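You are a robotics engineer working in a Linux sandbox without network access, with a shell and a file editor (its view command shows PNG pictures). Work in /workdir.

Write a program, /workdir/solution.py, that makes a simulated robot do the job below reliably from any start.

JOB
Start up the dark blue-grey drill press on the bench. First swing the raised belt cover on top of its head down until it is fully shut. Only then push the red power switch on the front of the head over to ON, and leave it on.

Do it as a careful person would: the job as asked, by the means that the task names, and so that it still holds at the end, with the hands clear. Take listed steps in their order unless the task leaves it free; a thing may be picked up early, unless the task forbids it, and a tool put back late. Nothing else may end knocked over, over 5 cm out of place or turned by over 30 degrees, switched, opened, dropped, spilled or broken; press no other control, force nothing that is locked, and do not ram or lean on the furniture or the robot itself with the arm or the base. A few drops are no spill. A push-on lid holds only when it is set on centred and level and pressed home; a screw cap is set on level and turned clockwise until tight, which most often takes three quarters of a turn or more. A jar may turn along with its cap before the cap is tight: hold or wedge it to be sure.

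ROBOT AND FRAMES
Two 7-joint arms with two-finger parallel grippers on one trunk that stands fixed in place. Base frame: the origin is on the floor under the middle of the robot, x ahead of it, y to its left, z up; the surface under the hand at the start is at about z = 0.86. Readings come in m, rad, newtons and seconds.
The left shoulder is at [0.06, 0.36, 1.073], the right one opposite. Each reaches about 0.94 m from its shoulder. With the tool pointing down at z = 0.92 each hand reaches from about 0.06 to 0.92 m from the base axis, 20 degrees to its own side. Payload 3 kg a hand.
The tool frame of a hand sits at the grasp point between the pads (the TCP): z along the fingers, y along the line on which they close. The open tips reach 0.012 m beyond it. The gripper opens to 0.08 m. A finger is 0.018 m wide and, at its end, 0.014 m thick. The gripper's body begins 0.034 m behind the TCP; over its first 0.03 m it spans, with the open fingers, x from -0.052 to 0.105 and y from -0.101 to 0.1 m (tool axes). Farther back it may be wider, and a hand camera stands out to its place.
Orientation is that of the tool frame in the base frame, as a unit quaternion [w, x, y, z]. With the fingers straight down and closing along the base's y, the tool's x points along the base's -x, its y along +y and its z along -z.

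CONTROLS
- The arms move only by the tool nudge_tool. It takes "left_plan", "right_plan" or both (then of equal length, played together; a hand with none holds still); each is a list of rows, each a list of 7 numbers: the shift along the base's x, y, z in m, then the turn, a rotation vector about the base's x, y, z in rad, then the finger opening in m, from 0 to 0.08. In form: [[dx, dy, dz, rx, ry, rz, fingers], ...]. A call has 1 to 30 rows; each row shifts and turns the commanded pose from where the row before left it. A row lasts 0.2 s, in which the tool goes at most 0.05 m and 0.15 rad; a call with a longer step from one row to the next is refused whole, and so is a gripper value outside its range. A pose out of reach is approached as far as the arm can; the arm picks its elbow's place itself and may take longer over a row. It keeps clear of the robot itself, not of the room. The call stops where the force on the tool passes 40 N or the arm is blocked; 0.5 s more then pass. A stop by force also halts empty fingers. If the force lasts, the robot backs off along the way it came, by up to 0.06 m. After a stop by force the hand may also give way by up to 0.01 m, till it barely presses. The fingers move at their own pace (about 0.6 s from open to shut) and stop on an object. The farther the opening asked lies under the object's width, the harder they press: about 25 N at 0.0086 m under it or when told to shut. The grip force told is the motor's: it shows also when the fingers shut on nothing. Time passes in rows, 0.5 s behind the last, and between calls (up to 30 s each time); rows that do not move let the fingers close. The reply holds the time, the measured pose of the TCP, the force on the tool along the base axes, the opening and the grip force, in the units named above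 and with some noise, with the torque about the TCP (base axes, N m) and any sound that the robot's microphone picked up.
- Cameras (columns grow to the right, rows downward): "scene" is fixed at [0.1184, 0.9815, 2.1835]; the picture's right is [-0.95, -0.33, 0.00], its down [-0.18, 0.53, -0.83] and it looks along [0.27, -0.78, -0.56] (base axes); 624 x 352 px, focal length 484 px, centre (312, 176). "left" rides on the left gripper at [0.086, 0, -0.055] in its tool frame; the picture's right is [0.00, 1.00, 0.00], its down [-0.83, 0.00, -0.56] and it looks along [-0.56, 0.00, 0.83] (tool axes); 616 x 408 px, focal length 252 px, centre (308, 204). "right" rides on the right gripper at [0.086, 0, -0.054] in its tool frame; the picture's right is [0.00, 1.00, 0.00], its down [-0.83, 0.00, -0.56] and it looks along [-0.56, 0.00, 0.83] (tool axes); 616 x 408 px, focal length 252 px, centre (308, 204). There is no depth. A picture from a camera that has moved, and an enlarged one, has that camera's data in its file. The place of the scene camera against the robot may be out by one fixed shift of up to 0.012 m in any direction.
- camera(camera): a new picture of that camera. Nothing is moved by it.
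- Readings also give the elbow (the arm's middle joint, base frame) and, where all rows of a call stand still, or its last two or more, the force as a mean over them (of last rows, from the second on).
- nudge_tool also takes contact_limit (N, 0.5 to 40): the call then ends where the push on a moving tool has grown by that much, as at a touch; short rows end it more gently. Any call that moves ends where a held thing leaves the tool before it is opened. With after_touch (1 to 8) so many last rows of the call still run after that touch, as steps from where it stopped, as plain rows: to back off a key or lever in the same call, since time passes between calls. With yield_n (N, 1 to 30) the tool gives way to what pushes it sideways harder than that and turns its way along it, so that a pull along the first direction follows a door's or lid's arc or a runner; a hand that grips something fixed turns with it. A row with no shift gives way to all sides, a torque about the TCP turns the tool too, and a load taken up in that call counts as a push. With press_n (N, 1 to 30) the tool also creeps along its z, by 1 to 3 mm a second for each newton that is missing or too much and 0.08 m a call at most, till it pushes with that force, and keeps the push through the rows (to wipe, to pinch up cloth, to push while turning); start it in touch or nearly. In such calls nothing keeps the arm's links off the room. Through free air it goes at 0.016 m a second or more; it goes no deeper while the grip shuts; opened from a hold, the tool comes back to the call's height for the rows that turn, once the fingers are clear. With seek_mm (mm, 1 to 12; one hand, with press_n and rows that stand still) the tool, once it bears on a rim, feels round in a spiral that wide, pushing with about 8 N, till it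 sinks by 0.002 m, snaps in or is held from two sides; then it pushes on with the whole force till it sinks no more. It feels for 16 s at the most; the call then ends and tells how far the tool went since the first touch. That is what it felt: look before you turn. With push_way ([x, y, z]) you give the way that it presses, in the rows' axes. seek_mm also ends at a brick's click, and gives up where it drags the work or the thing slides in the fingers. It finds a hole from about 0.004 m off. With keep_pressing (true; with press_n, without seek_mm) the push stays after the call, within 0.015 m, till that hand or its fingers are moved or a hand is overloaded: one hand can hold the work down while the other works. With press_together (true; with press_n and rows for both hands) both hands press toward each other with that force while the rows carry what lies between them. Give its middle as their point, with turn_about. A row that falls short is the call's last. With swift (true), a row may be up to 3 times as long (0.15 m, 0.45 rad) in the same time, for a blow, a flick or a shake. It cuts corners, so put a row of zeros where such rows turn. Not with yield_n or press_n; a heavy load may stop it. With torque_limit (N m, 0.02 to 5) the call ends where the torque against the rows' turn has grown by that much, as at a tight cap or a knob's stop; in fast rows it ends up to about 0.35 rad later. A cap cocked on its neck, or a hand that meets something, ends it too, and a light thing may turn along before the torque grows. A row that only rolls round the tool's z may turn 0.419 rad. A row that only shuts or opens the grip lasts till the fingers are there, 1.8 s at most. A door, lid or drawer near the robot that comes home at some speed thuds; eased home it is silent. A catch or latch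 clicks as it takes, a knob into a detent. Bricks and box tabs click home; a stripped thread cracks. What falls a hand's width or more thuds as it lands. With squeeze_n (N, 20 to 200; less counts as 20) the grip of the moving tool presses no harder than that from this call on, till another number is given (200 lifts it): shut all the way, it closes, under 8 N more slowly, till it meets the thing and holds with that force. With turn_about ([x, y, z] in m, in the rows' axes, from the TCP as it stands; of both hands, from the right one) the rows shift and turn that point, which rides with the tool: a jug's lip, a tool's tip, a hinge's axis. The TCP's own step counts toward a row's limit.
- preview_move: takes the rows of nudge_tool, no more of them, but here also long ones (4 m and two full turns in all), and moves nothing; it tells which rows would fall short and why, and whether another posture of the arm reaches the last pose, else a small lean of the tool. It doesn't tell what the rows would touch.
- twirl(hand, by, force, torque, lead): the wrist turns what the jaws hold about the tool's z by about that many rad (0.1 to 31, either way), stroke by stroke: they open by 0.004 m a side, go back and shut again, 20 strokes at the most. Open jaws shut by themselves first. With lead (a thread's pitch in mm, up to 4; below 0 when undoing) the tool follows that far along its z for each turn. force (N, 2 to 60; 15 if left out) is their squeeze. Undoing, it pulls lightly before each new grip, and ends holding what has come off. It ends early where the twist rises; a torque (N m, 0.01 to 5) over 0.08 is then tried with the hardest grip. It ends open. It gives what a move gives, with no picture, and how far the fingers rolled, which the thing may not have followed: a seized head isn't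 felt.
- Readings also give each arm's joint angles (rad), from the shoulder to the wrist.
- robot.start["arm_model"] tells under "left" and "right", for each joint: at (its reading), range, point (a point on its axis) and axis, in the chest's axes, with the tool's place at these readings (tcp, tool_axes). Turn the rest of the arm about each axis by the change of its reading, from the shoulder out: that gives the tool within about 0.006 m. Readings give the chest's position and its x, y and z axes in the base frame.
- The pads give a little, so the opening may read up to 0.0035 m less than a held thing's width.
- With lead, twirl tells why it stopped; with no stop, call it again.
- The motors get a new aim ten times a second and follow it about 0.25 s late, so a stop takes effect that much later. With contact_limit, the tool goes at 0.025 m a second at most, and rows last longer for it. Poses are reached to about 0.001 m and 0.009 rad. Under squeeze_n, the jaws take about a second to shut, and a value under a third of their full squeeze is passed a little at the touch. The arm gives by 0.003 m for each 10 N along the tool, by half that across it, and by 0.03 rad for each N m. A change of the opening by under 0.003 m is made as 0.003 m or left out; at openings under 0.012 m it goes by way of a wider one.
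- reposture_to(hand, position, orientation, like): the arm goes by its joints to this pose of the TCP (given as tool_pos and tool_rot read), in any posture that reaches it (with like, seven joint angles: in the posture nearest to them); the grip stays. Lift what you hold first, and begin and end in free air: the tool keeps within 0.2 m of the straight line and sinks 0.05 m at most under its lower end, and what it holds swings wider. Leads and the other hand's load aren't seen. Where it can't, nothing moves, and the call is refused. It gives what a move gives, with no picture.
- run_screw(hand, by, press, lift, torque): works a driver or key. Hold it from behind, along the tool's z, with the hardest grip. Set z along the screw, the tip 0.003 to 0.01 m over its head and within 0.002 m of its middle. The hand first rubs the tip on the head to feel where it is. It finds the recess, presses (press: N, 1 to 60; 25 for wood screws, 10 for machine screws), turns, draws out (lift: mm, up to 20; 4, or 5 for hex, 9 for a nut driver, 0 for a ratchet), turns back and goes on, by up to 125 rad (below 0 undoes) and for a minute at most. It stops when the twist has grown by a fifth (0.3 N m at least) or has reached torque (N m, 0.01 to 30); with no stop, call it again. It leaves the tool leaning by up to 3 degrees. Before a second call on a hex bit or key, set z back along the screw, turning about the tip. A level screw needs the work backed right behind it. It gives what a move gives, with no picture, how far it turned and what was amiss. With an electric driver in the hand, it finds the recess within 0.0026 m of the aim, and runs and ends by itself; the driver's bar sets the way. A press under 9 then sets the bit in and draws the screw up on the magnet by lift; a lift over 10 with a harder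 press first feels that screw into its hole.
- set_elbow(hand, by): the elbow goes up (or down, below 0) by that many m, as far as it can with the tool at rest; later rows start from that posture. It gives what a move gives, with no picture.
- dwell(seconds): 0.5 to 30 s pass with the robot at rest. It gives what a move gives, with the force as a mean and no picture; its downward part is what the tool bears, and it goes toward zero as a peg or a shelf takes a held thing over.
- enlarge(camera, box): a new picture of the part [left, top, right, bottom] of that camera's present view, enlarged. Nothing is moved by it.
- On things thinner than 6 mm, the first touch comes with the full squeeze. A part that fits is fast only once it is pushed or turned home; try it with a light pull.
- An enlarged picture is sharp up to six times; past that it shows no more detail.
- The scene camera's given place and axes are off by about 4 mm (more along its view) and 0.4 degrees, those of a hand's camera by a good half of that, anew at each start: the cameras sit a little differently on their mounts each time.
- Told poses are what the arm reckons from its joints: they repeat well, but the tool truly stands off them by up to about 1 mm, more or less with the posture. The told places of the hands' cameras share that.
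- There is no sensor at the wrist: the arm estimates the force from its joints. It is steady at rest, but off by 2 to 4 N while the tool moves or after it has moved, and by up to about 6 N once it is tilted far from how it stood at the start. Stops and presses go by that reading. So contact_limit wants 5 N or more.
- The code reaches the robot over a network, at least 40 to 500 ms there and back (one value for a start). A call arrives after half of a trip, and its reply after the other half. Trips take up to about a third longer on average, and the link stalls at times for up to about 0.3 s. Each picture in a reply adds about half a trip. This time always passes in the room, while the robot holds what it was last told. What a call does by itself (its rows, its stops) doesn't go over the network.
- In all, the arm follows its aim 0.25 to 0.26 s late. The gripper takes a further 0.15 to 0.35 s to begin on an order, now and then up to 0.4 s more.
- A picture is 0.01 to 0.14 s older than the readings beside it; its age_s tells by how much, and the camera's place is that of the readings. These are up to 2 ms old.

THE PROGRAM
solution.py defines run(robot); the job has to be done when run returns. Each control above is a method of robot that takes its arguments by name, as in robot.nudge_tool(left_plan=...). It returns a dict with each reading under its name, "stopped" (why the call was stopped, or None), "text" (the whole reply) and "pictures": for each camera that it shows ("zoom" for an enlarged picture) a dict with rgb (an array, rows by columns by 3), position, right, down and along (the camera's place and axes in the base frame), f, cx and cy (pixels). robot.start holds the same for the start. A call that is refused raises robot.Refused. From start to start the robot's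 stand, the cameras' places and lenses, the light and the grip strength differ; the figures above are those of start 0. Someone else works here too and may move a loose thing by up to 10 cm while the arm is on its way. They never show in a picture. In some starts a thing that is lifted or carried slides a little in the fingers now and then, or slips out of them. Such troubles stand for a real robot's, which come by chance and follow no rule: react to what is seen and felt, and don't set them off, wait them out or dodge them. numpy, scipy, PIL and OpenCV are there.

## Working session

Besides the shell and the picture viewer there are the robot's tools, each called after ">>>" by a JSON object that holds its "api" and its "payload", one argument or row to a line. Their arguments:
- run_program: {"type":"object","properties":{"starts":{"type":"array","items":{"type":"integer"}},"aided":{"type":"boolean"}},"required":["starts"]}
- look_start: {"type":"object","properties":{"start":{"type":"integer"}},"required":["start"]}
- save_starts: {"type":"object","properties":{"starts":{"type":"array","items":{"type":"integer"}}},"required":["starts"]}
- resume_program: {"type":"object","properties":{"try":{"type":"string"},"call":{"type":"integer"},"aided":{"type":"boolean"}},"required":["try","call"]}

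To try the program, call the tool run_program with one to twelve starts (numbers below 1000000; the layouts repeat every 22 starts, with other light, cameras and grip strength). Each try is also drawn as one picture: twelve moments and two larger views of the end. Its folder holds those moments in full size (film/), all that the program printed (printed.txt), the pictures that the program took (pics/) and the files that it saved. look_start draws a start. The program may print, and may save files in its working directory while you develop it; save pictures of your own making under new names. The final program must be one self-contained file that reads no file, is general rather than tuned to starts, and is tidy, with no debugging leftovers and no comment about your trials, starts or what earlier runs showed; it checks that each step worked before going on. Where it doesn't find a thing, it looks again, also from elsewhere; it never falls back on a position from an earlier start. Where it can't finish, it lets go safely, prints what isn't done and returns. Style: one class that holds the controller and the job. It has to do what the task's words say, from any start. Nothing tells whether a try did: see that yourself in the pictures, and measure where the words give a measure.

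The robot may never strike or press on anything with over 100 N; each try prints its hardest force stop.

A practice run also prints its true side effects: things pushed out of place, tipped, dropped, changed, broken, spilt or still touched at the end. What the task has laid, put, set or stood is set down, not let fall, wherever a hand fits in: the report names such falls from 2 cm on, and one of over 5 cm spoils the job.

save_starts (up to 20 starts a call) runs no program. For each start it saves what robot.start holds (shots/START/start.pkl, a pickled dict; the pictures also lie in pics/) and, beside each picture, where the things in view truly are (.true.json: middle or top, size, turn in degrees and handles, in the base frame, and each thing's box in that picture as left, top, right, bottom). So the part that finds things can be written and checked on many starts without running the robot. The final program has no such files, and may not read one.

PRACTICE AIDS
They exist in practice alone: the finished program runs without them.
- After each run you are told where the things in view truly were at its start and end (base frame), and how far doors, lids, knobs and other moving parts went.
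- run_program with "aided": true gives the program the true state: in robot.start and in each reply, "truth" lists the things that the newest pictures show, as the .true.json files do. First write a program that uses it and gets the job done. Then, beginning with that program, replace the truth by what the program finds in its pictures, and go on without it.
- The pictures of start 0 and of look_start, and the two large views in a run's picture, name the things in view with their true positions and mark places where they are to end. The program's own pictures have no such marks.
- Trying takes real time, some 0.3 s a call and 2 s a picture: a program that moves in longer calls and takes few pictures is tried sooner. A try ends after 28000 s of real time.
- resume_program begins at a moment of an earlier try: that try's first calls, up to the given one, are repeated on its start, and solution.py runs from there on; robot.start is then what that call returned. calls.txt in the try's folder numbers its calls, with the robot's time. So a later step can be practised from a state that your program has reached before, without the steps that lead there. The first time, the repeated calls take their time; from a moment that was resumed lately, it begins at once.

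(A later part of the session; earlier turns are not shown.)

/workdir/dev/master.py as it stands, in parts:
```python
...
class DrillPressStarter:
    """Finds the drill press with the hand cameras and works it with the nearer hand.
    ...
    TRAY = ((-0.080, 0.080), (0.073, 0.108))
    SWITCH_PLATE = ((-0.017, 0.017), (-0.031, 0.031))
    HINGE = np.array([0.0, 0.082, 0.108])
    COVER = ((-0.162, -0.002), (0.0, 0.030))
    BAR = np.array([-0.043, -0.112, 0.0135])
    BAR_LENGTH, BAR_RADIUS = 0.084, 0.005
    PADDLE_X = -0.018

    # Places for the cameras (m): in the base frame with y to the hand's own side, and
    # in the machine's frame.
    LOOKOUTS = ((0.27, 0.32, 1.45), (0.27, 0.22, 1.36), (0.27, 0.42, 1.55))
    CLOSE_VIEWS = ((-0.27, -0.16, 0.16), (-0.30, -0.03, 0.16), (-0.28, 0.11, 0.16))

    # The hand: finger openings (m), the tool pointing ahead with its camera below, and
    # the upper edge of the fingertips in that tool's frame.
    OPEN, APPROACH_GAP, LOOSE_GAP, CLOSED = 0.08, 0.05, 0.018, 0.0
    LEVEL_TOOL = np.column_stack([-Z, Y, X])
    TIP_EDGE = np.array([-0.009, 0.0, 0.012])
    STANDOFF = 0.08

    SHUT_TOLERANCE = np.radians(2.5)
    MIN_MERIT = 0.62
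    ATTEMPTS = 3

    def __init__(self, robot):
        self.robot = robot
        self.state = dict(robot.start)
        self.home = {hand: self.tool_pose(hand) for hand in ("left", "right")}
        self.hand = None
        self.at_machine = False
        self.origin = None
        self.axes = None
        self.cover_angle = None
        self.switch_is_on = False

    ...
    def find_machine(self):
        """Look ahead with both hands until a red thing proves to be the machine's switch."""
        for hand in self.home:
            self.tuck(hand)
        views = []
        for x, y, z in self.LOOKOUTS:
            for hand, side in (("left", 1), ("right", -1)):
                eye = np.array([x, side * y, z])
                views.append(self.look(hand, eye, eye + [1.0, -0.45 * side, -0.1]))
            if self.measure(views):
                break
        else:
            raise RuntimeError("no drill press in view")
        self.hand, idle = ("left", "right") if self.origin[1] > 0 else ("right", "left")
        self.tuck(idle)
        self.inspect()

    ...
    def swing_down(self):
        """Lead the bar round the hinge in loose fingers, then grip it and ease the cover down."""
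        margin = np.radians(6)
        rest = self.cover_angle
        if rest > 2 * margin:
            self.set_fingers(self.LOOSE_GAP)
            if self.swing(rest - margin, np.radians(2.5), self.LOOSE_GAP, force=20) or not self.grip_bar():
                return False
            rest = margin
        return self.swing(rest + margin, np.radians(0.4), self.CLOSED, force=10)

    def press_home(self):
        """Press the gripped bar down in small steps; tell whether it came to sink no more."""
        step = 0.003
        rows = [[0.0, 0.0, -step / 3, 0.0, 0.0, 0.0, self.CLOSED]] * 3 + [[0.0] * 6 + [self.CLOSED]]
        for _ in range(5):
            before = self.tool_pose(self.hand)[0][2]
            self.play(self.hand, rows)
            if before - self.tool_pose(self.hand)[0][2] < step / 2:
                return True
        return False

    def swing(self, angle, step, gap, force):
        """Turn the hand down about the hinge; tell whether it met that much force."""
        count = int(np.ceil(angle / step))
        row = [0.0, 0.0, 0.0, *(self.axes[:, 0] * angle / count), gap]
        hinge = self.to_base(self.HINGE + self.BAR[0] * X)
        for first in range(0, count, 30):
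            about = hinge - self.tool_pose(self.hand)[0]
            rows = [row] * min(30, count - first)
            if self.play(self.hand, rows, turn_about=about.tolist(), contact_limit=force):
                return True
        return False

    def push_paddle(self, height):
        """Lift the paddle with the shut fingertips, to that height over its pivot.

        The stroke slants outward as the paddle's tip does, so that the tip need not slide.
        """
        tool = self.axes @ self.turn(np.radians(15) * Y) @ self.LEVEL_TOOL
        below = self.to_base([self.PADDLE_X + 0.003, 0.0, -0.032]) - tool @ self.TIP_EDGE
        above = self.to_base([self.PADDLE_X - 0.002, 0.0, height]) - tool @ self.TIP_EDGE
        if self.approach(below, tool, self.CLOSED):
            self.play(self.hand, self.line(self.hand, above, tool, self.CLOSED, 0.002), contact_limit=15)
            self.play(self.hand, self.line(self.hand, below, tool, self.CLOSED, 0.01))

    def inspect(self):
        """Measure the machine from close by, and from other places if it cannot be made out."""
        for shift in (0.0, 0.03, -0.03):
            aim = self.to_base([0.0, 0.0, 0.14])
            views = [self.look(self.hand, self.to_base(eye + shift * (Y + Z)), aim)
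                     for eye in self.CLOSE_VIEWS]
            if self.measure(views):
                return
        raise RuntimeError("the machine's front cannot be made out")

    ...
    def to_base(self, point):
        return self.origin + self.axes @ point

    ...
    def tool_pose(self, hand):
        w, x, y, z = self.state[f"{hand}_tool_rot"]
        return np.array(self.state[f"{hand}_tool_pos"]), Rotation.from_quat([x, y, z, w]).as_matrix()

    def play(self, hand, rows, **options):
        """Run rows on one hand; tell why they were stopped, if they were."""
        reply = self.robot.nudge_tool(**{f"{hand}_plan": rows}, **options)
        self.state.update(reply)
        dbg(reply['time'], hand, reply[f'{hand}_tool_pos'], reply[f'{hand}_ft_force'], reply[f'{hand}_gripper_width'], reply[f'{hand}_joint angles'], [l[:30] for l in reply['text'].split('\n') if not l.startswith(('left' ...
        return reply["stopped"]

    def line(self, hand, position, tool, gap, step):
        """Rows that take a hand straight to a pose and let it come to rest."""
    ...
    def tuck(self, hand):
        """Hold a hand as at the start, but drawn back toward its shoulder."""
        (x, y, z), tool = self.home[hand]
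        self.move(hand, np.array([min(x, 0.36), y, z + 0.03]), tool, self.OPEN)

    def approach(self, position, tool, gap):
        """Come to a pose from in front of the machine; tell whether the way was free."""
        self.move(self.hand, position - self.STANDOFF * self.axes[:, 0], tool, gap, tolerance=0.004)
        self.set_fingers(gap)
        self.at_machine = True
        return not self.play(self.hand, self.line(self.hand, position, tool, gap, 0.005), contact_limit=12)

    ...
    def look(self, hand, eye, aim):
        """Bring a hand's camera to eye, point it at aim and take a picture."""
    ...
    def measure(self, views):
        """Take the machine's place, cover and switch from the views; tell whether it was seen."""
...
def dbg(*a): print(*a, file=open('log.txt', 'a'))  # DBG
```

>>> {"api": "resume_program", "payload": {
  "try": "runs/010_start6",
  "call": 52,
  "aided": true
}}

```text
start 6: the program ran to its end; ended at 1125 s after 427 calls; force stops 0; side effects: none; picture: runs/015_start6/film.png
truly, at the start (base frame, m): belt cover middle [0.755, -0.083, 1.53], turned to 60.0 degrees (shut 0.0, open 100.0); drill press switch middle [0.57, -0.145, 1.331], turned to -0.0 degrees (shut 0.0, open 50.0); drill press feed lever middle [0.67, -0.231, 1.33], turned to -0.0 degrees (shut 0.0, open 160.0); drill press quill middle [0.635, -0.145, 1.303], slid to -0.0 (shut 0.0, open 0.07); drill press chuck middle [0.635, -0.145, 1.212], turned to 0.0 degrees (shut 0.0, open 360.0); cup lid middle [0.471, -0.502, 1.032], turned -62.0 degrees; drill vise screw middle [0.503, -0.145, 1.07], turned to -0.0 degrees (shut 0.0, open 2520.0); drill vise jaw middle [0.58, -0.145, 1.069], slid to -0.0 (shut 0.0, open 0.028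); drill press table middle [0.64, -0.145, 1.041], slid to 0.06 (shut 0.0, open 0.08); paper coffee cup middle [0.579, -0.306, 0.941], turned -62.0 degrees; paper coffee cup middle [0.471, -0.502, 0.941], turned -62.0 degrees; table crank middle [0.77, -0.217, 1.068], turned to -0.0 degrees (shut -2160.0, open 720.0); tape measure middle [0.539, 0.482, 0.895], turned -50.0 degrees
truly, at the end (base frame, m): belt cover middle [0.755, -0.146, 1.47], turned to -0.0 degrees (shut 0.0, open 100.0); drill press switch middle [0.57, -0.145, 1.331], turned to 0.0 degrees (shut 0.0, open 50.0); drill press quill middle [0.635, -0.145, 1.302], slid to 0.0 (shut 0.0, open 0.07); drill press feed lever middle [0.67, -0.231, 1.33], turned to -0.0 degrees (shut 0.0, open 160.0); drill press chuck middle [0.635, -0.145, 1.212], turned to 3539624.2 degrees (shut 0.0, open 360.0); drill vise screw middle [0.503, -0.145, 1.07], turned to -0.0 degrees (shut 0.0, open 2520.0); drill vise jaw middle [0.58, -0.145, 1.069], slid to -0.0 (shut 0.0, open 0.028); drill press table middle [0.64, -0.145, 1.041], slid to 0.06 (shut 0.0, open 0.08); table crank middle [0.77, -0.217, 1.068], turned to -0.0 degrees (shut -2160.0, open 720.0)
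truly, parts that move: belt cover turns from 0 (shut) to 100 (open) degrees: 60 at the start, -0 to 60 on the way, -0 at the end; drill press switch turns from 0 (shut) to 50 (open) degrees: -0 at the start, -0 to 50 on the way, 0 at the end; drill press feed lever turns from 0 (shut) to 160 (open) degrees: -0 at the start, -0 to -0 on the way, -0 at the end; drill press quill slides from 0 (shut) to 70 (open) mm: -0 at the start, -0 to -0 on the way, 0 at the end; drill press chuck turns from 0 (shut) to 360 (open) degrees: 0 at the start, 0 to 3.53962e+06 on the way, 3.53962e+06 at the end; drill vise screw turns from 0 (shut) to 2520 (open) degrees: -0 at the start, -0 to -0 on the way, -0 at the end; drill vise jaw slides from 0 (shut) to 28 (open) mm: -0 at the start, -0 to -0 on the way, -0 at the end; drill press table slides from 0 (shut) to 80 (open) mm: 60 at the start, 60 to 60 on the way, 60 at the end
```

```bash
cd /workdir; cat runs/015_start6/log.txt | cut -c1-400
```

```text
15 0.002 12 -0.002 [-0.0] [49.9] [0.5502, -0.1449, 1.3318] 0.154 [0.7, 1.6, 2.7]  True
15 0.002 12 -0.001 [0.0] [49.9] [0.55, -0.1445, 1.3325] 0.15 [1.8, 1.1, 1.8]  True
15 0.002 12 0.0 [0.0] [50.0] [0.5512, -0.1444, 1.3325] 0.143 [1.0, 1.4, 1.5]  True
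15 0.002 12 0.001 [0.1] [50.0] [0.5531, -0.1448, 1.3316] 0.152 [2.1, 0.9, 2.3]  True
15 0.002 12 0.002 [0.0] [50.0] [0.5531, -0.1443, 1.3327] 0.145 [1.2, 2.0, 2.2]  True
15 0.002 12 0.004 [0.0] [49.9] [0.5554, -0.1439, 1.3332] 0.148 [1.6, 2.1, 1.7]  True
15 0.001 12 -0.002 [0.0] [49.9] [0.5482, -0.1452, 1.3326] 0.155 [0.6, 1.0, 1.3]  True
15 0.001 12 -0.001 [0.0] [49.9] [0.549, -0.1454, 1.3326] 0.152 [1.5, 1.5, 1.7]  True
15 0.001 12 0.0 [0.0] [50.0] [0.551, -0.1446, 1.3318] 0.145 [0.8, 1.6, 1.7]  True
15 0.001 12 0.001 [0.0] [50.0] [0.5515, -0.1452, 1.3317] 0.159 [0.9, 1.5, 1.5]  True
15 0.001 12 0.002 [0.0] [49.9] [0.5527, -0.1443, 1.3324] 0.154 [1.4, 2.2, 2.3]  True
15 0.001 12 0.004 [0.0] [50.0] [0.5543, -0.1451, 1.3326] 0.147 [0.1, 1.8, 2.3]  True
15 0.002 20 -0.002 [0.0] [50.0] [0.5493, -0.1452, 1.3329] 0.155 [2.5, 1.0, 2.2]  True
15 0.002 20 -0.001 [0.0] [50.0] [0.5501, -0.1452, 1.3324] 0.154 [1.8, 1.8, 1.2]  True
15 0.002 20 0.0 [0.0] [50.0] [0.5512, -0.1445, 1.3326] 0.161 [0.2, 2.0, 2.9]  True
15 0.002 20 0.001 [0.1] [50.0] [0.553, -0.1453, 1.3321] 0.154 [2.1, 1.8, 1.9]  True
15 0.002 20 0.002 [0.0] [50.0] [0.5536, -0.1458, 1.3318] 0.161 [1.9, 2.0, 1.7]  True
15 0.002 20 0.004 [0.0] [49.9] [0.5556, -0.1446, 1.3328] 0.134 [0.8, 1.7, 1.3]  True
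15 0.002 28 -0.002 [0.0] [50.0] [0.5489, -0.1444, 1.3327] 0.152 [1.1, 1.5, 2.1]  True
15 0.002 28 -0.001 [0.0] [49.9] [0.551, -0.1463, 1.3332] 0.143 [0.5, 2.8, 1.3]  True
15 0.002 28 0.0 [0.0] [50.0] [0.5514, -0.1449, 1.3319] 0.148 [1.2, 1.1, 1.2]  True
15 0.002 28 0.001 [0.0] [49.9] [0.5515, -0.1444, 1.3327] 0.154 [1.7, 2.2, 1.6]  True
15 0.002 28 0.002 [0.0] [50.0] [0.5534, -0.1448, 1.3325] 0.159 [1.2, 1.7, 2.4]  True
15 0.002 28 0.004 [0.0] [49.9] [0.5547, -0.1452, 1.3328] 0.15 [0.8, 1.0, 2.6]  True
8 0.002 12 -0.002 [0.1] [50.0] [0.5499, -0.1446, 1.3309] -0.169 [0.9, 1.1, 2.6]  True
8 0.002 12 -0.001 [0.0] [50.0] [0.5517, -0.1454, 1.3313] -0.19 [1.6, 1.7, 1.6]  True
8 0.002 12 0.0 [0.0] [50.0] [0.5524, -0.1449, 1.3307] -0.182 [0.6, 1.9, 3.0]  True
8 0.002 12 0.001 [0.0] [49.9] [0.5523, -0.1453, 1.331] -0.178 [2.0, 1.1, 1.5]  True
8 0.002 12 0.002 [0.0] [50.0] [0.554, -0.1445, 1.3318] -0.176 [1.4, 1.5, 2.3]  True
8 0.002 12 0.004 [0.0] [49.9] [0.5564, -0.1447, 1.3304] -0.183 [0.1, 2.0, 2.7]  True
8 0.001 12 -0.002 [0.0] [50.0] [0.5488, -0.1447, 1.3297] -0.185 [0.8, 2.1, 2.6]  True
8 0.001 12 -0.001 [0.0] [49.9] [0.5506, -0.1447, 1.3306] -0.175 [1.6, 1.5, 1.6]  True
8 0.001 12 0.0 [0.1] [50.0] [0.5516, -0.1456, 1.331] -0.166 [0.3, 2.6, 2.3]  True
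8 0.001 12 0.001 [0.0] [8.8] [0.5548, -0.1444, 1.3172] -0.234 [0.9, 1.3, 1.6] stopped in row 19 (r False
8 0.001 12 0.002 [0.2] [50.0] [0.5535, -0.1457, 1.3306] -0.18 [1.1, 2.1, 2.0]  True
8 0.001 12 0.004 [0.0] [49.9] [0.555, -0.145, 1.331] -0.178 [1.8, 1.7, 1.9]  True
```

```bash
cd /workdir; python3 - <<'EOF'
s=open('dev/master.py').read()
def rep(a,b):
    global s
    assert s.count(a)==1,a
    s=s.replace(a,b)
rep('''    # Places for the cameras (m): in the base frame with y to the hand's own side, and
    # in the machine's frame.
''','''    # Places for the cameras (m), in the base frame and in the machine's frame, both with
    # y counted toward the hand's own side.
    SIDE = {"left": 1, "right": -1}
''')
rep("((-0.27, -0.16, 0.16), (-0.30, -0.03, 0.16), (-0.28, 0.11, 0.16))","((-0.27, 0.16, 0.16), (-0.30, 0.03, 0.16), (-0.28, -0.11, 0.16))")
rep('''for hand in ("left", "right")}''','''for hand in self.SIDE}''')
rep('''        for hand in self.home:
''','''        for hand in self.SIDE:
''')
rep('''for hand, side in (("left", 1), ("right", -1)):''','''for hand, side in self.SIDE.items():''')
rep('''            aim = self.to_base([0.0, 0.0, 0.14])
            views = [self.look(self.hand, self.to_base(eye + shift * (Y + Z)), aim)
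                     for eye in self.CLOSE_VIEWS]
            if self.measure(views):
''','''            eyes = (self.CLOSE_VIEWS + shift * (Z - Y)) * [1, self.SIDE[self.hand], 1]
            aim = self.to_base([0.0, 0.0, 0.14])
            if self.measure([self.look(self.hand, self.to_base(eye), aim) for eye in eyes]):
''')
a=s.index('    def press_home(self):'); b=s.index('    def swing(self')
s=s[:a]+'''    def press_home(self):
        """Press the gripped bar on in small turns; tell whether it came to sink no more."""
        angle = np.radians(1.5)
        free_travel = angle * np.linalg.norm(self.BAR[1:])
        for _ in range(5):
            before = self.tool_pose(self.hand)[0][2]
            self.swing(angle, self.EASING_STEP, self.CLOSED, force=30)
            if before - self.tool_pose(self.hand)[0][2] < free_travel / 3:
                return True
        return False

'''+s[b:]
rep("return self.swing(rest + margin, np.radians(0.4), self.CLOSED, force=10)","return self.swing(rest + margin, self.EASING_STEP, self.CLOSED, force=10)")
rep("    SHUT_TOLERANCE = np.radians(2.5)\n","    EASING_STEP = np.radians(0.4)\n    SHUT_TOLERANCE = np.radians(2.5)\n")
rep('''        The stroke slants outward as the paddle's tip does, so that the tip need not slide.
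''','''        The stroke slants outward as the paddle's tip does, and is taken up again if a jolt stops it.
''')
rep('''        if self.approach(below, tool, self.CLOSED):
            self.play(self.hand, self.line(self.hand, above, tool, self.CLOSED, 0.002), contact_limit=15)
            self.play(self.hand, self.line(self.hand, below, tool, self.CLOSED, 0.01))
''','''        if not self.approach(below, tool, self.CLOSED):
            return
        for _ in range(self.ATTEMPTS):
            if not self.play(self.hand, self.line(self.hand, above, tool, self.CLOSED, 0.002), contact_limit=20):
                break
        self.play(self.hand, self.line(self.hand, below, tool, self.CLOSED, 0.01))
''')
open('dev/master.py','w').write(s)
EOF
cp dev/master.py solution.py; cat >> solution.py <<'EOF'

_find=DrillPressStarter.find_machine
def find_machine(self):
    """fault injection: mode from the layout"""
    insp=self.inspect
    self.inspect=lambda: None
    _find(self)
    del self.inspect
    self.mode='left' if abs(self.origin[1]+0.095)<0.02 and self.origin[0]<0.61 else 'early'
    dbg('MODE',self.mode)
    if self.mode=='left':
        self.tuck('right'); self.hand='left'
    self.inspect()
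DrillPressStarter.find_machine=find_machine
_swing=DrillPressStarter.swing
def swing(self,angle,step,gap,force):
    if self.mode=='early' and force==10:
        _swing(self,np.radians(2),step,gap,force); dbg('EARLY STOP'); return True
    return _swing(self,angle,step,gap,force)
DrillPressStarter.swing=swing
EOF
python3 -c "import solution"
```

```text
(no output)
```

>>> {"api": "run_program", "payload": {
  "starts": [6,7,11],
  "aided": true
}}

```text
start 6: the program ran to its end; ended at 92 s after 46 calls; force stops 0; side effects: none; picture: runs/016_start6/film.png
truly, at the start (base frame, m): belt cover middle [0.755, -0.083, 1.53], turned to 60.0 degrees (shut 0.0, open 100.0); drill press switch middle [0.57, -0.145, 1.331], turned to -0.0 degrees (shut 0.0, open 50.0); drill press feed lever middle [0.67, -0.231, 1.33], turned to -0.0 degrees (shut 0.0, open 160.0); drill press quill middle [0.635, -0.145, 1.303], slid to -0.0 (shut 0.0, open 0.07); drill press chuck middle [0.635, -0.145, 1.212], turned to 0.0 degrees (shut 0.0, open 360.0); cup lid middle [0.471, -0.502, 1.032], turned -62.0 degrees; drill vise screw middle [0.503, -0.145, 1.07], turned to -0.0 degrees (shut 0.0, open 2520.0); drill vise jaw middle [0.58, -0.145, 1.069], slid to -0.0 (shut 0.0, open 0.028); drill press table middle [0.64, -0.145, 1.041], slid to 0.06 (shut 0.0, open 0.08); paper coffee cup middle [0.579, -0.306, 0.941], turned -62.0 degrees; paper coffee cup middle [0.471, -0.502, 0.941], turned -62.0 degrees; table crank middle [0.77, -0.217, 1.068], turned to -0.0 degrees (shut -2160.0, open 720.0); tape measure middle [0.539, 0.482, 0.895], turned -50.0 degrees
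truly, at the end (base frame, m): belt cover middle [0.755, -0.146, 1.47], turned to -0.0 degrees (shut 0.0, open 100.0); drill press switch middle [0.57, -0.145, 1.345], turned to 50.0 degrees (shut 0.0, open 50.0); drill press quill middle [0.635, -0.145, 1.302], slid to 0.0 (shut 0.0, open 0.07); drill press feed lever middle [0.67, -0.231, 1.33], turned to -0.0 degrees (shut 0.0, open 160.0); drill press chuck middle [0.635, -0.145, 1.212], turned to 95970.2 degrees (shut 0.0, open 360.0)
truly, parts that move: belt cover turns from 0 (shut) to 100 (open) degrees: 60 at the start, -0 to 60 on the way, -0 at the end; drill press switch turns from 0 (shut) to 50 (open) degrees: -0 at the start, -0 to 50 on the way, 50 at the end; drill press feed lever turns from 0 (shut) to 160 (open) degrees: -0 at the start, -0 to -0 on the way, -0 at the end; drill press quill slides from 0 (shut) to 70 (open) mm: -0 at the start, -0 to -0 on the way, 0 at the end; drill press chuck turns from 0 (shut) to 360 (open) degrees: 0 at the start, 0 to 95970.2 on the way, 95970.2 at the end; drill vise screw turns from 0 (shut) to 2520 (open) degrees: -0 at the start, -0 to -0 on the way, -0 at the end; drill vise jaw slides from 0 (shut) to 28 (open) mm: -0 at the start, -0 to -0 on the way, -0 at the end; drill press table slides from 0 (shut) to 80 (open) mm: 60 at the start, 60 to 60 on the way, 60 at the end
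Done: the belt cover is shut and the switch is ON.

start 7: the program ran to its end; ended at 79 s after 45 calls; force stops 0; side effects: none; picture: runs/016_start7/film.png
truly, at the start (base frame, m): belt cover middle [0.805, -0.033, 1.53], turned to 60.0 degrees (shut 0.0, open 100.0); drill press switch middle [0.62, -0.095, 1.331], turned to -0.0 degrees (shut 0.0, open 50.0); drill press feed lever middle [0.72, -0.181, 1.33], turned to -0.0 degrees (shut 0.0, open 160.0); drill press quill middle [0.685, -0.095, 1.303], slid to -0.0 (shut 0.0, open 0.07); cup lid middle [0.521, -0.452, 1.032], turned -62.0 degrees; drill press chuck middle [0.685, -0.095, 1.212], turned to 0.0 degrees (shut 0.0, open 360.0); drill vise screw middle [0.553, -0.095, 1.07], turned to -0.0 degrees (shut 0.0, open 2520.0); drill vise jaw middle [0.63, -0.095, 1.069], slid to -0.0 (shut 0.0, open 0.028); paper coffee cup middle [0.521, -0.452, 0.941], turned -62.0 degrees; paper coffee cup middle [0.629, -0.256, 0.941], turned -62.0 degrees; drill press table middle [0.69, -0.095, 1.041], slid to 0.06 (shut 0.0, open 0.08); table crank middle [0.82, -0.167, 1.068], turned to -0.0 degrees (shut -2160.0, open 720.0); tape measure middle [0.589, 0.532, 0.895], turned -50.0 degrees
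truly, at the end (base frame, m): belt cover middle [0.805, -0.096, 1.47], turned to -0.0 degrees (shut 0.0, open 100.0); drill press switch middle [0.62, -0.095, 1.345], turned to 50.0 degrees (shut 0.0, open 50.0); drill press quill middle [0.685, -0.095, 1.302], slid to 0.0 (shut 0.0, open 0.07); drill press feed lever middle [0.72, -0.181, 1.33], turned to -0.0 degrees (shut 0.0, open 160.0); drill press chuck middle [0.685, -0.095, 1.212], turned to 77426.1 degrees (shut 0.0, open 360.0)
truly, parts that move: belt cover turns from 0 (shut) to 100 (open) degrees: 60 at the start, -0 to 60 on the way, -0 at the end; drill press switch turns from 0 (shut) to 50 (open) degrees: -0 at the start, -0 to 50 on the way, 50 at the end; drill press feed lever turns from 0 (shut) to 160 (open) degrees: -0 at the start, -0 to -0 on the way, -0 at the end; drill press quill slides from 0 (shut) to 70 (open) mm: -0 at the start, -0 to -0 on the way, 0 at the end; drill press chuck turns from 0 (shut) to 360 (open) degrees: 0 at the start, 0 to 77426.1 on the way, 77426.1 at the end; drill vise screw turns from 0 (shut) to 2520 (open) degrees: -0 at the start, -0 to -0 on the way, -0 at the end; drill vise jaw slides from 0 (shut) to 28 (open) mm: -0 at the start, -0 to -0 on the way, -0 at the end; drill press table slides from 0 (shut) to 80 (open) mm: 60 at the start, 60 to 60 on the way, 60 at the end
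Done: the belt cover is shut and the switch is ON.

start 11: the program ran to its end; ended at 30 s after 15 calls; force stops 0; side effects: none; picture: runs/016_start11/film.png
truly, at the start (base frame, m): belt cover middle [0.755, -0.033, 1.53], turned to 60.0 degrees (shut 0.0, open 100.0); drill press switch middle [0.57, -0.095, 1.331], turned to -0.0 degrees (shut 0.0, open 50.0); drill press feed lever middle [0.67, -0.181, 1.33], turned to -0.0 degrees (shut 0.0, open 160.0); drill press chuck middle [0.635, -0.095, 1.212], turned to 0.0 degrees (shut 0.0, open 360.0); cup lid middle [0.471, -0.452, 1.032], turned -62.0 degrees; drill vise jaw middle [0.58, -0.095, 1.069], slid to -0.0 (shut 0.0, open 0.028); drill vise screw middle [0.503, -0.095, 1.07], turned to -0.0 degrees (shut 0.0, open 2520.0); table crank middle [0.77, -0.167, 1.068], turned to -0.0 degrees (shut -2160.0, open 720.0); drill press table middle [0.64, -0.095, 1.041], slid to 0.06 (shut 0.0, open 0.08); drill press plug middle [0.957, -0.3, 1.33], turned -90.0 degrees; paper coffee cup middle [0.579, -0.256, 0.941], turned -62.0 degrees; paper coffee cup middle [0.471, -0.452, 0.941], turned -62.0 degrees; tape measure middle [0.539, 0.532, 0.895], turned -50.0 degrees
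truly, at the end (base frame, m): belt cover middle [0.755, -0.033, 1.53], turned to 60.0 degrees (shut 0.0, open 100.0); drill press switch middle [0.57, -0.095, 1.331], turned to -0.0 degrees (shut 0.0, open 50.0); cup lid middle [0.471, -0.452, 1.032], turned -62.0 degrees; drill press quill middle [0.635, -0.095, 1.303], slid to -0.0 (shut 0.0, open 0.07); drill press feed lever middle [0.67, -0.181, 1.33], turned to -0.0 degrees (shut 0.0, open 160.0); drill press chuck middle [0.635, -0.095, 1.212], turned to 0.0 degrees (shut 0.0, open 360.0); drill vise screw middle [0.503, -0.095, 1.07], turned to -0.0 degrees (shut 0.0, open 2520.0); paper coffee cup middle [0.471, -0.452, 0.941], turned -62.0 degrees; drill vise jaw middle [0.58, -0.095, 1.069], slid to -0.0 (shut 0.0, open 0.028)
truly, parts that move: belt cover turns from 0 (shut) to 100 (open) degrees: 60 at the start, 60 to 60 on the way, 60 at the end; drill press switch turns from 0 (shut) to 50 (open) degrees: -0 at the start, -0 to -0 on the way, -0 at the end; drill press feed lever turns from 0 (shut) to 160 (open) degrees: -0 at the start, -0 to -0 on the way, -0 at the end; drill press chuck turns from 0 (shut) to 360 (open) degrees: 0 at the start, 0 to 0 on the way, 0 at the end; drill vise jaw slides from 0 (shut) to 28 (open) mm: -0 at the start, -0 to -0 on the way, -0 at the end; drill vise screw turns from 0 (shut) to 2520 (open) degrees: -0 at the start, -0 to -0 on the way, -0 at the end; table crank turns from -2160 (shut) to 720 (open) degrees: -0 at the start, -0 to -0 on the way, -0 at the end; drill press table slides from 0 (shut) to 80 (open) mm: 60 at the start, 60 to 60 on the way, 60 at the end
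Not done: find the drill press, shut the belt cover, push the switch to ON (the left hand cannot reach its aim).
```

```bash
cd /workdir; cut -c1-200 runs/016_start6/log.txt | sed -n 6,40p; echo; cut -c1-200 runs/016_start7/log.txt | sed -n 12,28p; echo; cut -c1-200 runs/016_start11/log.txt
```

```text
14.6 left [0.3601, 0.3605, 1.3364] [-1.1, 0.0, 0.3] 0.08 [-0.005, -0.7, -0.002, 2.019, 0.007, 1.819, -0.005] []
MODE early
16.4 right [0.3928, -0.2556, 1.5317] [1.0, 0.9, 1.2] 0.08 [0.321, -0.822, -0.056, 1.937, 0.171, 1.138, -0.239] []
18.9 right [0.3793, -0.1643, 1.5317] [2.0, 1.5, 1.2] 0.08 [0.024, -0.801, 0.323, 1.869, 0.01, 1.155, 0.279] []
21.6 right [0.395, -0.0701, 1.5318] [0.8, 1.4, 1.4] 0.08 [-0.417, -0.637, 0.817, 1.466, -0.183, 1.475, 0.805] []
FIT [ 0.5858 -0.1473  1.3383] [-1.58 60.07] 1.31 [-0.0148  0.     -0.0068]
25.6 right [0.4633, -0.1068, 1.5502] [1.8, 1.9, 2.7] 0.0499 [-0.422, -0.86, 0.632, 2.096, -0.157, 0.257, 1.143] []
26.7 right [0.4631, -0.1066, 1.5502] [1.8, 2.1, 2.7] 0.0499 [-0.422, -0.86, 0.632, 2.094, -0.157, 0.258, 1.141] []
31.2 right [0.5447, -0.1084, 1.5505] [2.1, 1.9, 3.1] 0.0499 [-0.639, -0.688, 0.773, 1.95, -0.197, 0.166, 1.173] []
33.5 right [0.5446, -0.1084, 1.5504] [1.4, 1.9, 2.3] 0.0093 [-0.648, -0.693, 0.778, 1.95, -0.195, 0.171, 1.182] []
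35.4 right [0.5446, -0.1083, 1.5504] [1.4, 1.9, 2.0] 0.0183 [-0.648, -0.693, 0.778, 1.95, -0.199, 0.168, 1.176] []
40.7 right [0.5433, -0.1745, 1.4713] [0.4, 1.4, 2.9] 0.0186 [-0.613, -0.778, 0.764, 2.265, 0.258, -0.07, 1.716] []
42.5 right [0.5434, -0.1747, 1.4709] [1.0, -1.0, 2.8] 0.0096 [-0.613, -0.778, 0.766, 2.265, 0.26, -0.068, 1.717] []
44.3 right [0.5431, -0.1755, 1.4675] [1.3, 1.1, 3.8] 0.0096 [-0.613, -0.78, 0.77, 2.274, 0.276, -0.073, 1.735] []
EARLY STOP
46.0 right [0.5432, -0.1758, 1.465] [1.6, -2.1, 3.6] 0.0096 [-0.614, -0.782, 0.775, 2.281, 0.29, -0.082, 1.751] []
47.7 right [0.5432, -0.1765, 1.4616] [4.0, -0.9, 3.3] 0.0096 [-0.613, -0.784, 0.778, 2.288, 0.305, -0.084, 1.768] []
49.5 right [0.5433, -0.1766, 1.4599] [5.0, -1.4, 5.2] 0.0096 [-0.614, -0.785, 0.782, 2.293, 0.316, -0.093, 1.778] []
51.2 right [0.5433, -0.1765, 1.4599] [5.2, -0.1, 12.4] 0.0096 [-0.614, -0.782, 0.785, 2.295, 0.325, -0.105, 1.787] []
53.8 right [0.5433, -0.1764, 1.4599] [1.8, 1.9, 3.3] 0.0496 [-0.613, -0.782, 0.784, 2.295, 0.321, -0.103, 1.782] []
55.5 right [0.4629, -0.1747, 1.4556] [2.2, 0.9, 3.7] 0.0496 [-0.436, -1.009, 0.672, 2.454, 0.379, 0.009, 1.78] []
60.1 right [0.3953, -0.2532, 1.5325] [2.2, 0.4, 0.7] 0.08 [0.672, -0.843, -0.185, 1.929, -0.127, 1.138, -0.028] []
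62.6 right [0.3798, -0.1614, 1.5316] [2.3, 0.1, 1.6] 0.08 [0.391, -0.726, 0.185, 1.855, -0.297, 1.192, 0.499] []
65.2 right [0.3965, -0.0663, 1.5318] [1.7, 1.2, 1.3] 0.08 [0.03, -0.393, 0.714, 1.419, -0.55, 1.593, 1.023] []
FIT [ 0.5868 -0.1473  1.338 ] [-0.72  0.21] 1.26 [-0.0158  0.     -0.0063]
68.9 right [0.4785, -0.1468, 1.3002] [0.9, 1.3, 1.1] 0.0 [-0.098, -0.806, 0.424, 2.567, -1.038, 0.141, 1.386] []
70.0 right [0.4785, -0.1468, 1.3005] [0.8, 1.2, 1.2] 0.0 [-0.096, -0.805, 0.424, 2.566, -1.037, 0.143, 1.384] []
74.4 right [0.5578, -0.1468, 1.3004] [1.7, 1.8, 2.2] 0.0 [-0.377, -0.592, 0.586, 2.356, -1.187, 0.054, 1.527] []
79.0 right [0.553, -0.1464, 1.3324] [1.3, 0.9, 1.9] 0.0 [-0.225, -0.578, 0.476, 2.332, -1.068, 0.141, 1.356] ['heard: click']
80.9 right [0.5578, -0.1472, 1.3005] [1.4, 2.1, 2.0] 0.0 [-0.382, -0.595, 0.588, 2.358, -1.18, 0.049, 1.524] []
82.0 right [0.5578, -0.1473, 1.3005] [1.3, 2.1, 1.9] 0.0 [-0.38, -0.595, 0.588, 2.358, -1.18, 0.049, 1.522] []
83.7 right [0.4771, -0.1465, 1.3008] [0.9, 1.0, 1.8] 0.0 [-0.07, -0.801, 0.412, 2.566, -1.019, 0.166, 1.361] []
86.4 right [0.3973, -0.256, 1.5309] [1.1, -0.5, 1.4] 0.0797 [0.932, -0.894, -0.283, 1.927, -0.337, 1.166, 0.098] []
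88.9 right [0.3819, -0.1645, 1.5314] [2.1, 1.3, 2.0] 0.0797 [0.672, -0.705, 0.052, 1.847, -0.482, 1.243, 0.613] []
91.6 right [0.3961, -0.0691, 1.5313] [1.1, 1.4, 1.2] 0.0797 [0.405, -0.318, 0.494, 1.426, -0.714, 1.655, 1.098] []

FIT [ 0.6363 -0.0946  1.3369] [-0.72 60.07] 1.24 [-0.0175  0.     -0.0063]
22.3 right [0.5137, -0.0555, 1.5488] [2.4, 1.0, -2.2] 0.05 [-0.506, -0.672, 0.763, 1.906, -0.466, 0.281, 1.419] []
23.2 right [0.5138, -0.0554, 1.5488] [2.5, 1.1, -2.0] 0.05 [-0.506, -0.672, 0.763, 1.906, -0.466, 0.283, 1.419] []
27.3 right [0.5935, -0.0568, 1.5492] [2.9, 0.6, -0.7] 0.05 [-0.806, -0.52, 0.993, 1.719, -0.532, 0.241, 1.473] []
29.4 right [0.5935, -0.0568, 1.5492] [2.4, 0.7, -0.7] 0.0093 [-0.806, -0.52, 0.991, 1.719, -0.532, 0.239, 1.475] []
30.6 right [0.5934, -0.0568, 1.5492] [2.8, 0.9, -0.8] 0.0184 [-0.806, -0.52, 0.991, 1.719, -0.532, 0.239, 1.475] []
35.7 right [0.5929, -0.1227, 1.469] [3.3, 0.5, -1.5] 0.0184 [-0.867, -0.733, 1.018, 2.079, 0.365, -0.056, 1.712] []
37.7 right [0.5927, -0.1227, 1.4693] [2.7, 0.3, -1.0] 0.0097 [-0.869, -0.737, 1.019, 2.079, 0.367, -0.056, 1.716] []
39.6 right [0.5926, -0.1232, 1.4671] [3.1, 0.0, 1.2] 0.0095 [-0.871, -0.738, 1.025, 2.084, 0.386, -0.061, 1.735] []
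EARLY STOP
41.0 right [0.5926, -0.1239, 1.4639] [4.0, 0.3, 1.3] 0.0095 [-0.869, -0.74, 1.028, 2.091, 0.401, -0.068, 1.752] []
42.5 right [0.5927, -0.1242, 1.4608] [3.5, -0.8, 1.6] 0.0095 [-0.867, -0.74, 1.031, 2.098, 0.415, -0.073, 1.768] []
44.0 right [0.5927, -0.1243, 1.4599] [4.3, -0.4, 6.1] 0.0095 [-0.867, -0.74, 1.031, 2.098, 0.419, -0.073, 1.772] []
46.5 right [0.5927, -0.1241, 1.4592] [3.0, -0.1, -0.2] 0.0495 [-0.866, -0.742, 1.031, 2.1, 0.424, -0.07, 1.775] []
47.9 right [0.5124, -0.1241, 1.4566] [2.7, 0.4, -1.7] 0.0495 [-0.642, -0.929, 0.88, 2.272, 0.559, 0.007, 1.686] []
52.0 right [0.4471, -0.2025, 1.5302] [2.0, 0.1, -1.3] 0.08 [0.583, -0.668, -0.131, 1.864, -0.012, 1.026, -0.086] []
53.9 right [0.4308, -0.1118, 1.5311] [2.5, 0.1, -0.6] 0.08 [0.286, -0.555, 0.283, 1.733, -0.269, 1.133, 0.518] []

2.4 left [0.3601, 0.36, 1.3364] [1.3, 0.6, 0.7] 0.08 [-0.01, -0.696, 0.005, 2.018, 0.003, 1.819, -0.005] []
5.0 right [0.3604, -0.3599, 1.337] [0.9, 0.1, 0.8] 0.08 [0.0, -0.696, 0.0, 2.016, 0.0, 1.819, 0.0] []
8.1 left [0.3594, 0.2798, 1.4821] [0.7, 2.3, 3.0] 0.08 [0.185, -0.995, -0.012, 2.14, 0.201, 1.138, -0.246] []
11.8 right [0.3564, -0.2792, 1.4808] [-0.8, 0.3, 0.6] 0.08 [0.195, -1.002, -0.014, 2.145, 0.19, 1.143, -0.239] []
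FIT [ 0.5832 -0.0943  1.3395] [-1.   59.79] 1.16 [-0.0145  0.001  -0.0072]
15.8 left [0.3602, 0.3608, 1.3369] [1.6, -0.2, 1.2] 0.08 [-0.007, -0.698, 0.003, 2.018, 0.0, 1.819, -0.01] []
MODE left
18.7 right [0.3604, -0.3601, 1.3368] [0.1, -0.1, 1.9] 0.08 [0.002, -0.702, 0.0, 2.021, -0.002, 1.815, -0.002] []
22.4 left [0.3989, 0.0193, 1.5332] [-0.1, 2.8, 2.7] 0.08 [0.159, -0.55, 0.424, 1.714, 0.176, 1.019, 0.065] []
25.0 left [0.3802, -0.0696, 1.5334] [1.0, 2.9, 3.5] 0.08 [-0.288, -0.433, 0.997, 1.363, -0.176, 1.271, 0.675] []
27.6 left [0.3867, -0.1275, 1.534] [0.4, 2.3, 2.6] 0.08 [-1.344, -0.595, 1.763, 0.578, -0.042, 1.74, 0.817] []
28.8 left [0.3866, -0.1278, 1.5339] [0.0, 1.8, 2.0] 0.08 [-1.403, -0.609, 1.796, 0.513, -0.03, 1.772, 0.819] []
30.0 left [0.3873, -0.1282, 1.5337] [-0.1, 0.9, 1.8] 0.08 [-1.403, -0.609, 1.798, 0.513, -0.03, 1.773, 0.819] []
```

```bash
cd /workdir; python3 - <<'EOF'
s=open('solution.py').read()
s=s.replace("self.tuck('right'); self.hand='left'","self.tuck('right'); self.hand='left'; self.CLOSE_VIEWS=np.add(self.CLOSE_VIEWS,[0,0.10,0])")
open('solution.py','w').write(s)
EOF
```

```text
(no output)
```

>>> {"api": "run_program", "payload": {
  "starts": [11],
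  "aided": true
}}

```text
start 11: the program ran to its end; ended at 98 s after 44 calls; force stops 0; side effects: none; picture: runs/017_start11/film.png
truly, at the start (base frame, m): belt cover middle [0.755, -0.033, 1.53], turned to 60.0 degrees (shut 0.0, open 100.0); drill press switch middle [0.57, -0.095, 1.331], turned to -0.0 degrees (shut 0.0, open 50.0); drill press feed lever middle [0.67, -0.181, 1.33], turned to -0.0 degrees (shut 0.0, open 160.0); drill press chuck middle [0.635, -0.095, 1.212], turned to 0.0 degrees (shut 0.0, open 360.0); cup lid middle [0.471, -0.452, 1.032], turned -62.0 degrees; drill vise jaw middle [0.58, -0.095, 1.069], slid to -0.0 (shut 0.0, open 0.028); drill vise screw middle [0.503, -0.095, 1.07], turned to -0.0 degrees (shut 0.0, open 2520.0); table crank middle [0.77, -0.167, 1.068], turned to -0.0 degrees (shut -2160.0, open 720.0); drill press table middle [0.64, -0.095, 1.041], slid to 0.06 (shut 0.0, open 0.08); drill press plug middle [0.957, -0.3, 1.33], turned -90.0 degrees; paper coffee cup middle [0.579, -0.256, 0.941], turned -62.0 degrees; paper coffee cup middle [0.471, -0.452, 0.941], turned -62.0 degrees; tape measure middle [0.539, 0.532, 0.895], turned -50.0 degrees
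truly, at the end (base frame, m): belt cover middle [0.755, -0.096, 1.47], turned to -0.0 degrees (shut 0.0, open 100.0); drill press switch middle [0.57, -0.095, 1.345], turned to 50.0 degrees (shut 0.0, open 50.0); drill press quill middle [0.635, -0.095, 1.302], slid to 0.0 (shut 0.0, open 0.07); cup lid middle [0.471, -0.452, 1.032], turned -62.0 degrees; drill press feed lever middle [0.67, -0.181, 1.33], turned to -0.0 degrees (shut 0.0, open 160.0); drill press chuck middle [0.635, -0.095, 1.212], turned to 103532.5 degrees (shut 0.0, open 360.0); drill vise screw middle [0.503, -0.095, 1.07], turned to -0.0 degrees (shut 0.0, open 2520.0); paper coffee cup middle [0.471, -0.452, 0.941], turned -62.0 degrees; drill vise jaw middle [0.58, -0.095, 1.069], slid to -0.0 (shut 0.0, open 0.028)
truly, parts that move: belt cover turns from 0 (shut) to 100 (open) degrees: 60 at the start, -0 to 61.4 on the way, -0 at the end; drill press switch turns from 0 (shut) to 50 (open) degrees: -0 at the start, -0 to 50 on the way, 50 at the end; drill press feed lever turns from 0 (shut) to 160 (open) degrees: -0 at the start, -0 to -0 on the way, -0 at the end; drill press chuck turns from 0 (shut) to 360 (open) degrees: 0 at the start, 0 to 103532 on the way, 103532 at the end; drill vise jaw slides from 0 (shut) to 28 (open) mm: -0 at the start, -0 to -0 on the way, -0 at the end; drill vise screw turns from 0 (shut) to 2520 (open) degrees: -0 at the start, -0 to -0 on the way, -0 at the end; table crank turns from -2160 (shut) to 720 (open) degrees: -0 at the start, -0 to -0 on the way, -0 at the end; drill press table slides from 0 (shut) to 80 (open) mm: 60 at the start, 60 to 60 on the way, 60 at the end
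Done: the belt cover is shut and the switch is ON.
```

```bash
cd /workdir; cut -c1-200 runs/017_start11/log.txt
```

```text
2.4 left [0.3601, 0.36, 1.3364] [1.3, 0.6, 0.7] 0.08 [-0.01, -0.696, 0.005, 2.018, 0.003, 1.819, -0.005] []
4.9 right [0.3601, -0.3595, 1.3368] [0.9, 0.1, 0.7] 0.08 [0.0, -0.698, 0.002, 2.018, 0.0, 1.819, 0.0] []
7.9 left [0.3587, 0.2804, 1.4821] [0.0, 2.6, 3.7] 0.08 [0.185, -0.995, -0.012, 2.138, 0.197, 1.141, -0.246] []
11.8 right [0.3566, -0.2806, 1.4815] [-1.0, 0.9, 1.2] 0.08 [0.195, -1.004, -0.016, 2.145, 0.192, 1.14, -0.241] []
FIT [ 0.5832 -0.0943  1.339 ] [-1.   59.79] 1.2 [-0.0142  0.0013 -0.0067]
15.7 left [0.3607, 0.3603, 1.3361] [2.3, 0.4, 2.0] 0.08 [-0.007, -0.7, 0.003, 2.021, 0.002, 1.815, -0.01] []
MODE left
18.6 right [0.3605, -0.3595, 1.3371] [0.5, 0.2, 1.3] 0.08 [0.003, -0.693, -0.002, 2.012, 0.0, 1.826, 0.0] []
21.8 left [0.3861, 0.1022, 1.5336] [0.2, 3.5, 2.7] 0.08 [0.33, -0.675, 0.145, 1.852, 0.375, 1.073, -0.321] []
24.2 left [0.3738, 0.0006, 1.5332] [0.6, 2.4, 2.3] 0.08 [0.047, -0.593, 0.546, 1.684, 0.129, 1.073, 0.229] []
26.8 left [0.4001, -0.0969, 1.5331] [0.7, 2.5, 1.8] 0.08 [-0.766, -0.415, 1.426, 1.098, -0.201, 1.429, 0.773] []
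FIT [ 0.5836 -0.092   1.3395] [-1.29 59.93] 1.33 [-0.0138 -0.0005 -0.008 ]
30.6 left [0.4614, -0.0521, 1.5511] [-0.7, 2.8, 2.7] 0.0499 [-0.464, -0.632, 0.934, 1.73, -0.656, 0.51, 0.588] []
31.7 left [0.4613, -0.0521, 1.5511] [-0.7, 2.8, 2.7] 0.0499 [-0.464, -0.632, 0.935, 1.73, -0.654, 0.511, 0.588] []
36.2 left [0.5418, -0.0534, 1.5514] [-0.3, 3.1, 4.3] 0.0499 [-0.766, -0.487, 1.171, 1.559, -0.724, 0.469, 0.613] []
39.4 left [0.5414, -0.054, 1.5509] [1.0, 0.8, 4.4] 0.0099 [-0.764, -0.487, 1.173, 1.559, -0.723, 0.469, 0.616] []
40.9 left [0.5415, -0.0537, 1.5514] [0.0, 4.0, 3.3] 0.0177 [-0.764, -0.482, 1.175, 1.555, -0.723, 0.475, 0.606] []
46.2 left [0.5403, -0.1193, 1.4723] [0.5, 2.7, 4.4] 0.0177 [-0.869, -0.483, 1.41, 1.573, -0.969, 0.541, -0.04] []
48.8 left [0.5404, -0.1193, 1.472] [0.4, 3.1, 5.2] 0.0096 [-0.869, -0.49, 1.405, 1.574, -0.97, 0.536, -0.026] []
54.6 left [0.5404, -0.1215, 1.46] [0.5, 3.0, 3.9] 0.0101 [-0.862, -0.487, 1.412, 1.597, -1.005, 0.538, -0.133] ['heard: thud', 'stopped in row 24 (left hand):']
56.3 left [0.5404, -0.1213, 1.46] [0.6, 3.3, 17.3] 0.0107 [-0.864, -0.487, 1.414, 1.597, -1.016, 0.538, -0.159] []
59.1 left [0.5404, -0.1214, 1.4591] [-0.6, 3.0, 4.1] 0.0496 [-0.859, -0.482, 1.414, 1.599, -1.014, 0.541, -0.171] []
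60.8 left [0.4601, -0.1199, 1.4564] [-0.5, 3.4, 3.6] 0.0496 [-0.49, -0.569, 1.15, 1.768, -0.983, 0.602, -0.166] []
64.8 left [0.3868, 0.1056, 1.5348] [0.1, 4.2, 3.7] 0.0795 [0.415, -0.667, 0.096, 1.85, 0.316, 1.066, -0.298] []
67.4 left [0.3744, 0.0038, 1.5335] [0.4, 3.5, 3.5] 0.0795 [0.131, -0.576, 0.501, 1.698, 0.065, 1.058, 0.262] []
70.2 left [0.4001, -0.0944, 1.5336] [1.3, 2.7, 2.8] 0.0795 [-0.726, -0.356, 1.463, 1.107, -0.291, 1.435, 0.803] []
FIT [ 0.586  -0.093   1.3387] [-0.29  0.21] 1.3 [-0.0162  0.0005 -0.007 ]
73.8 left [0.4779, -0.0915, 1.3012] [0.2, 2.1, 3.0] 0.0165 [-0.538, -0.737, 1.182, 2.091, -0.579, 0.412, 1.342] []
74.9 left [0.4778, -0.0915, 1.3009] [0.0, 2.0, 3.6] 0.0 [-0.536, -0.735, 1.182, 2.093, -0.579, 0.41, 1.342] []
79.3 left [0.5579, -0.0927, 1.3008] [-0.9, 2.1, 2.5] 0.0 [-0.853, -0.658, 1.37, 1.932, -0.604, 0.34, 1.33] []
83.9 left [0.5528, -0.0935, 1.3326] [1.0, 2.2, 2.1] 0.0 [-0.817, -0.616, 1.342, 1.883, -0.59, 0.4, 1.269] ['heard: click']
85.8 left [0.5572, -0.0919, 1.3012] [0.7, 3.0, 3.6] 0.0 [-0.85, -0.663, 1.368, 1.932, -0.595, 0.347, 1.319] []
87.0 left [0.5571, -0.0919, 1.3013] [0.7, 3.0, 3.9] 0.0 [-0.85, -0.661, 1.368, 1.932, -0.595, 0.349, 1.319] []
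88.7 left [0.4762, -0.0921, 1.3019] [1.0, 3.5, 2.8] 0.0 [-0.531, -0.73, 1.182, 2.086, -0.588, 0.428, 1.344] []
92.1 left [0.3866, 0.1011, 1.534] [1.6, 3.4, 4.6] 0.0795 [0.742, -0.66, -0.059, 1.855, 0.047, 1.031, -0.099] []
94.8 left [0.3755, -0.0003, 1.5327] [-0.1, 1.7, 2.7] 0.0795 [0.482, -0.485, 0.323, 1.684, -0.208, 1.075, 0.443] []
97.6 left [0.4033, -0.0978, 1.5322] [-0.8, 1.6, 2.3] 0.0795 [0.415, 0.138, 0.937, 1.014, -1.0, 1.684, 1.047] []
FIT [ 0.5859 -0.0928  1.339 ] [-0.57 -0.07] 1.32 [-0.0165  0.0005  0.0075]
```

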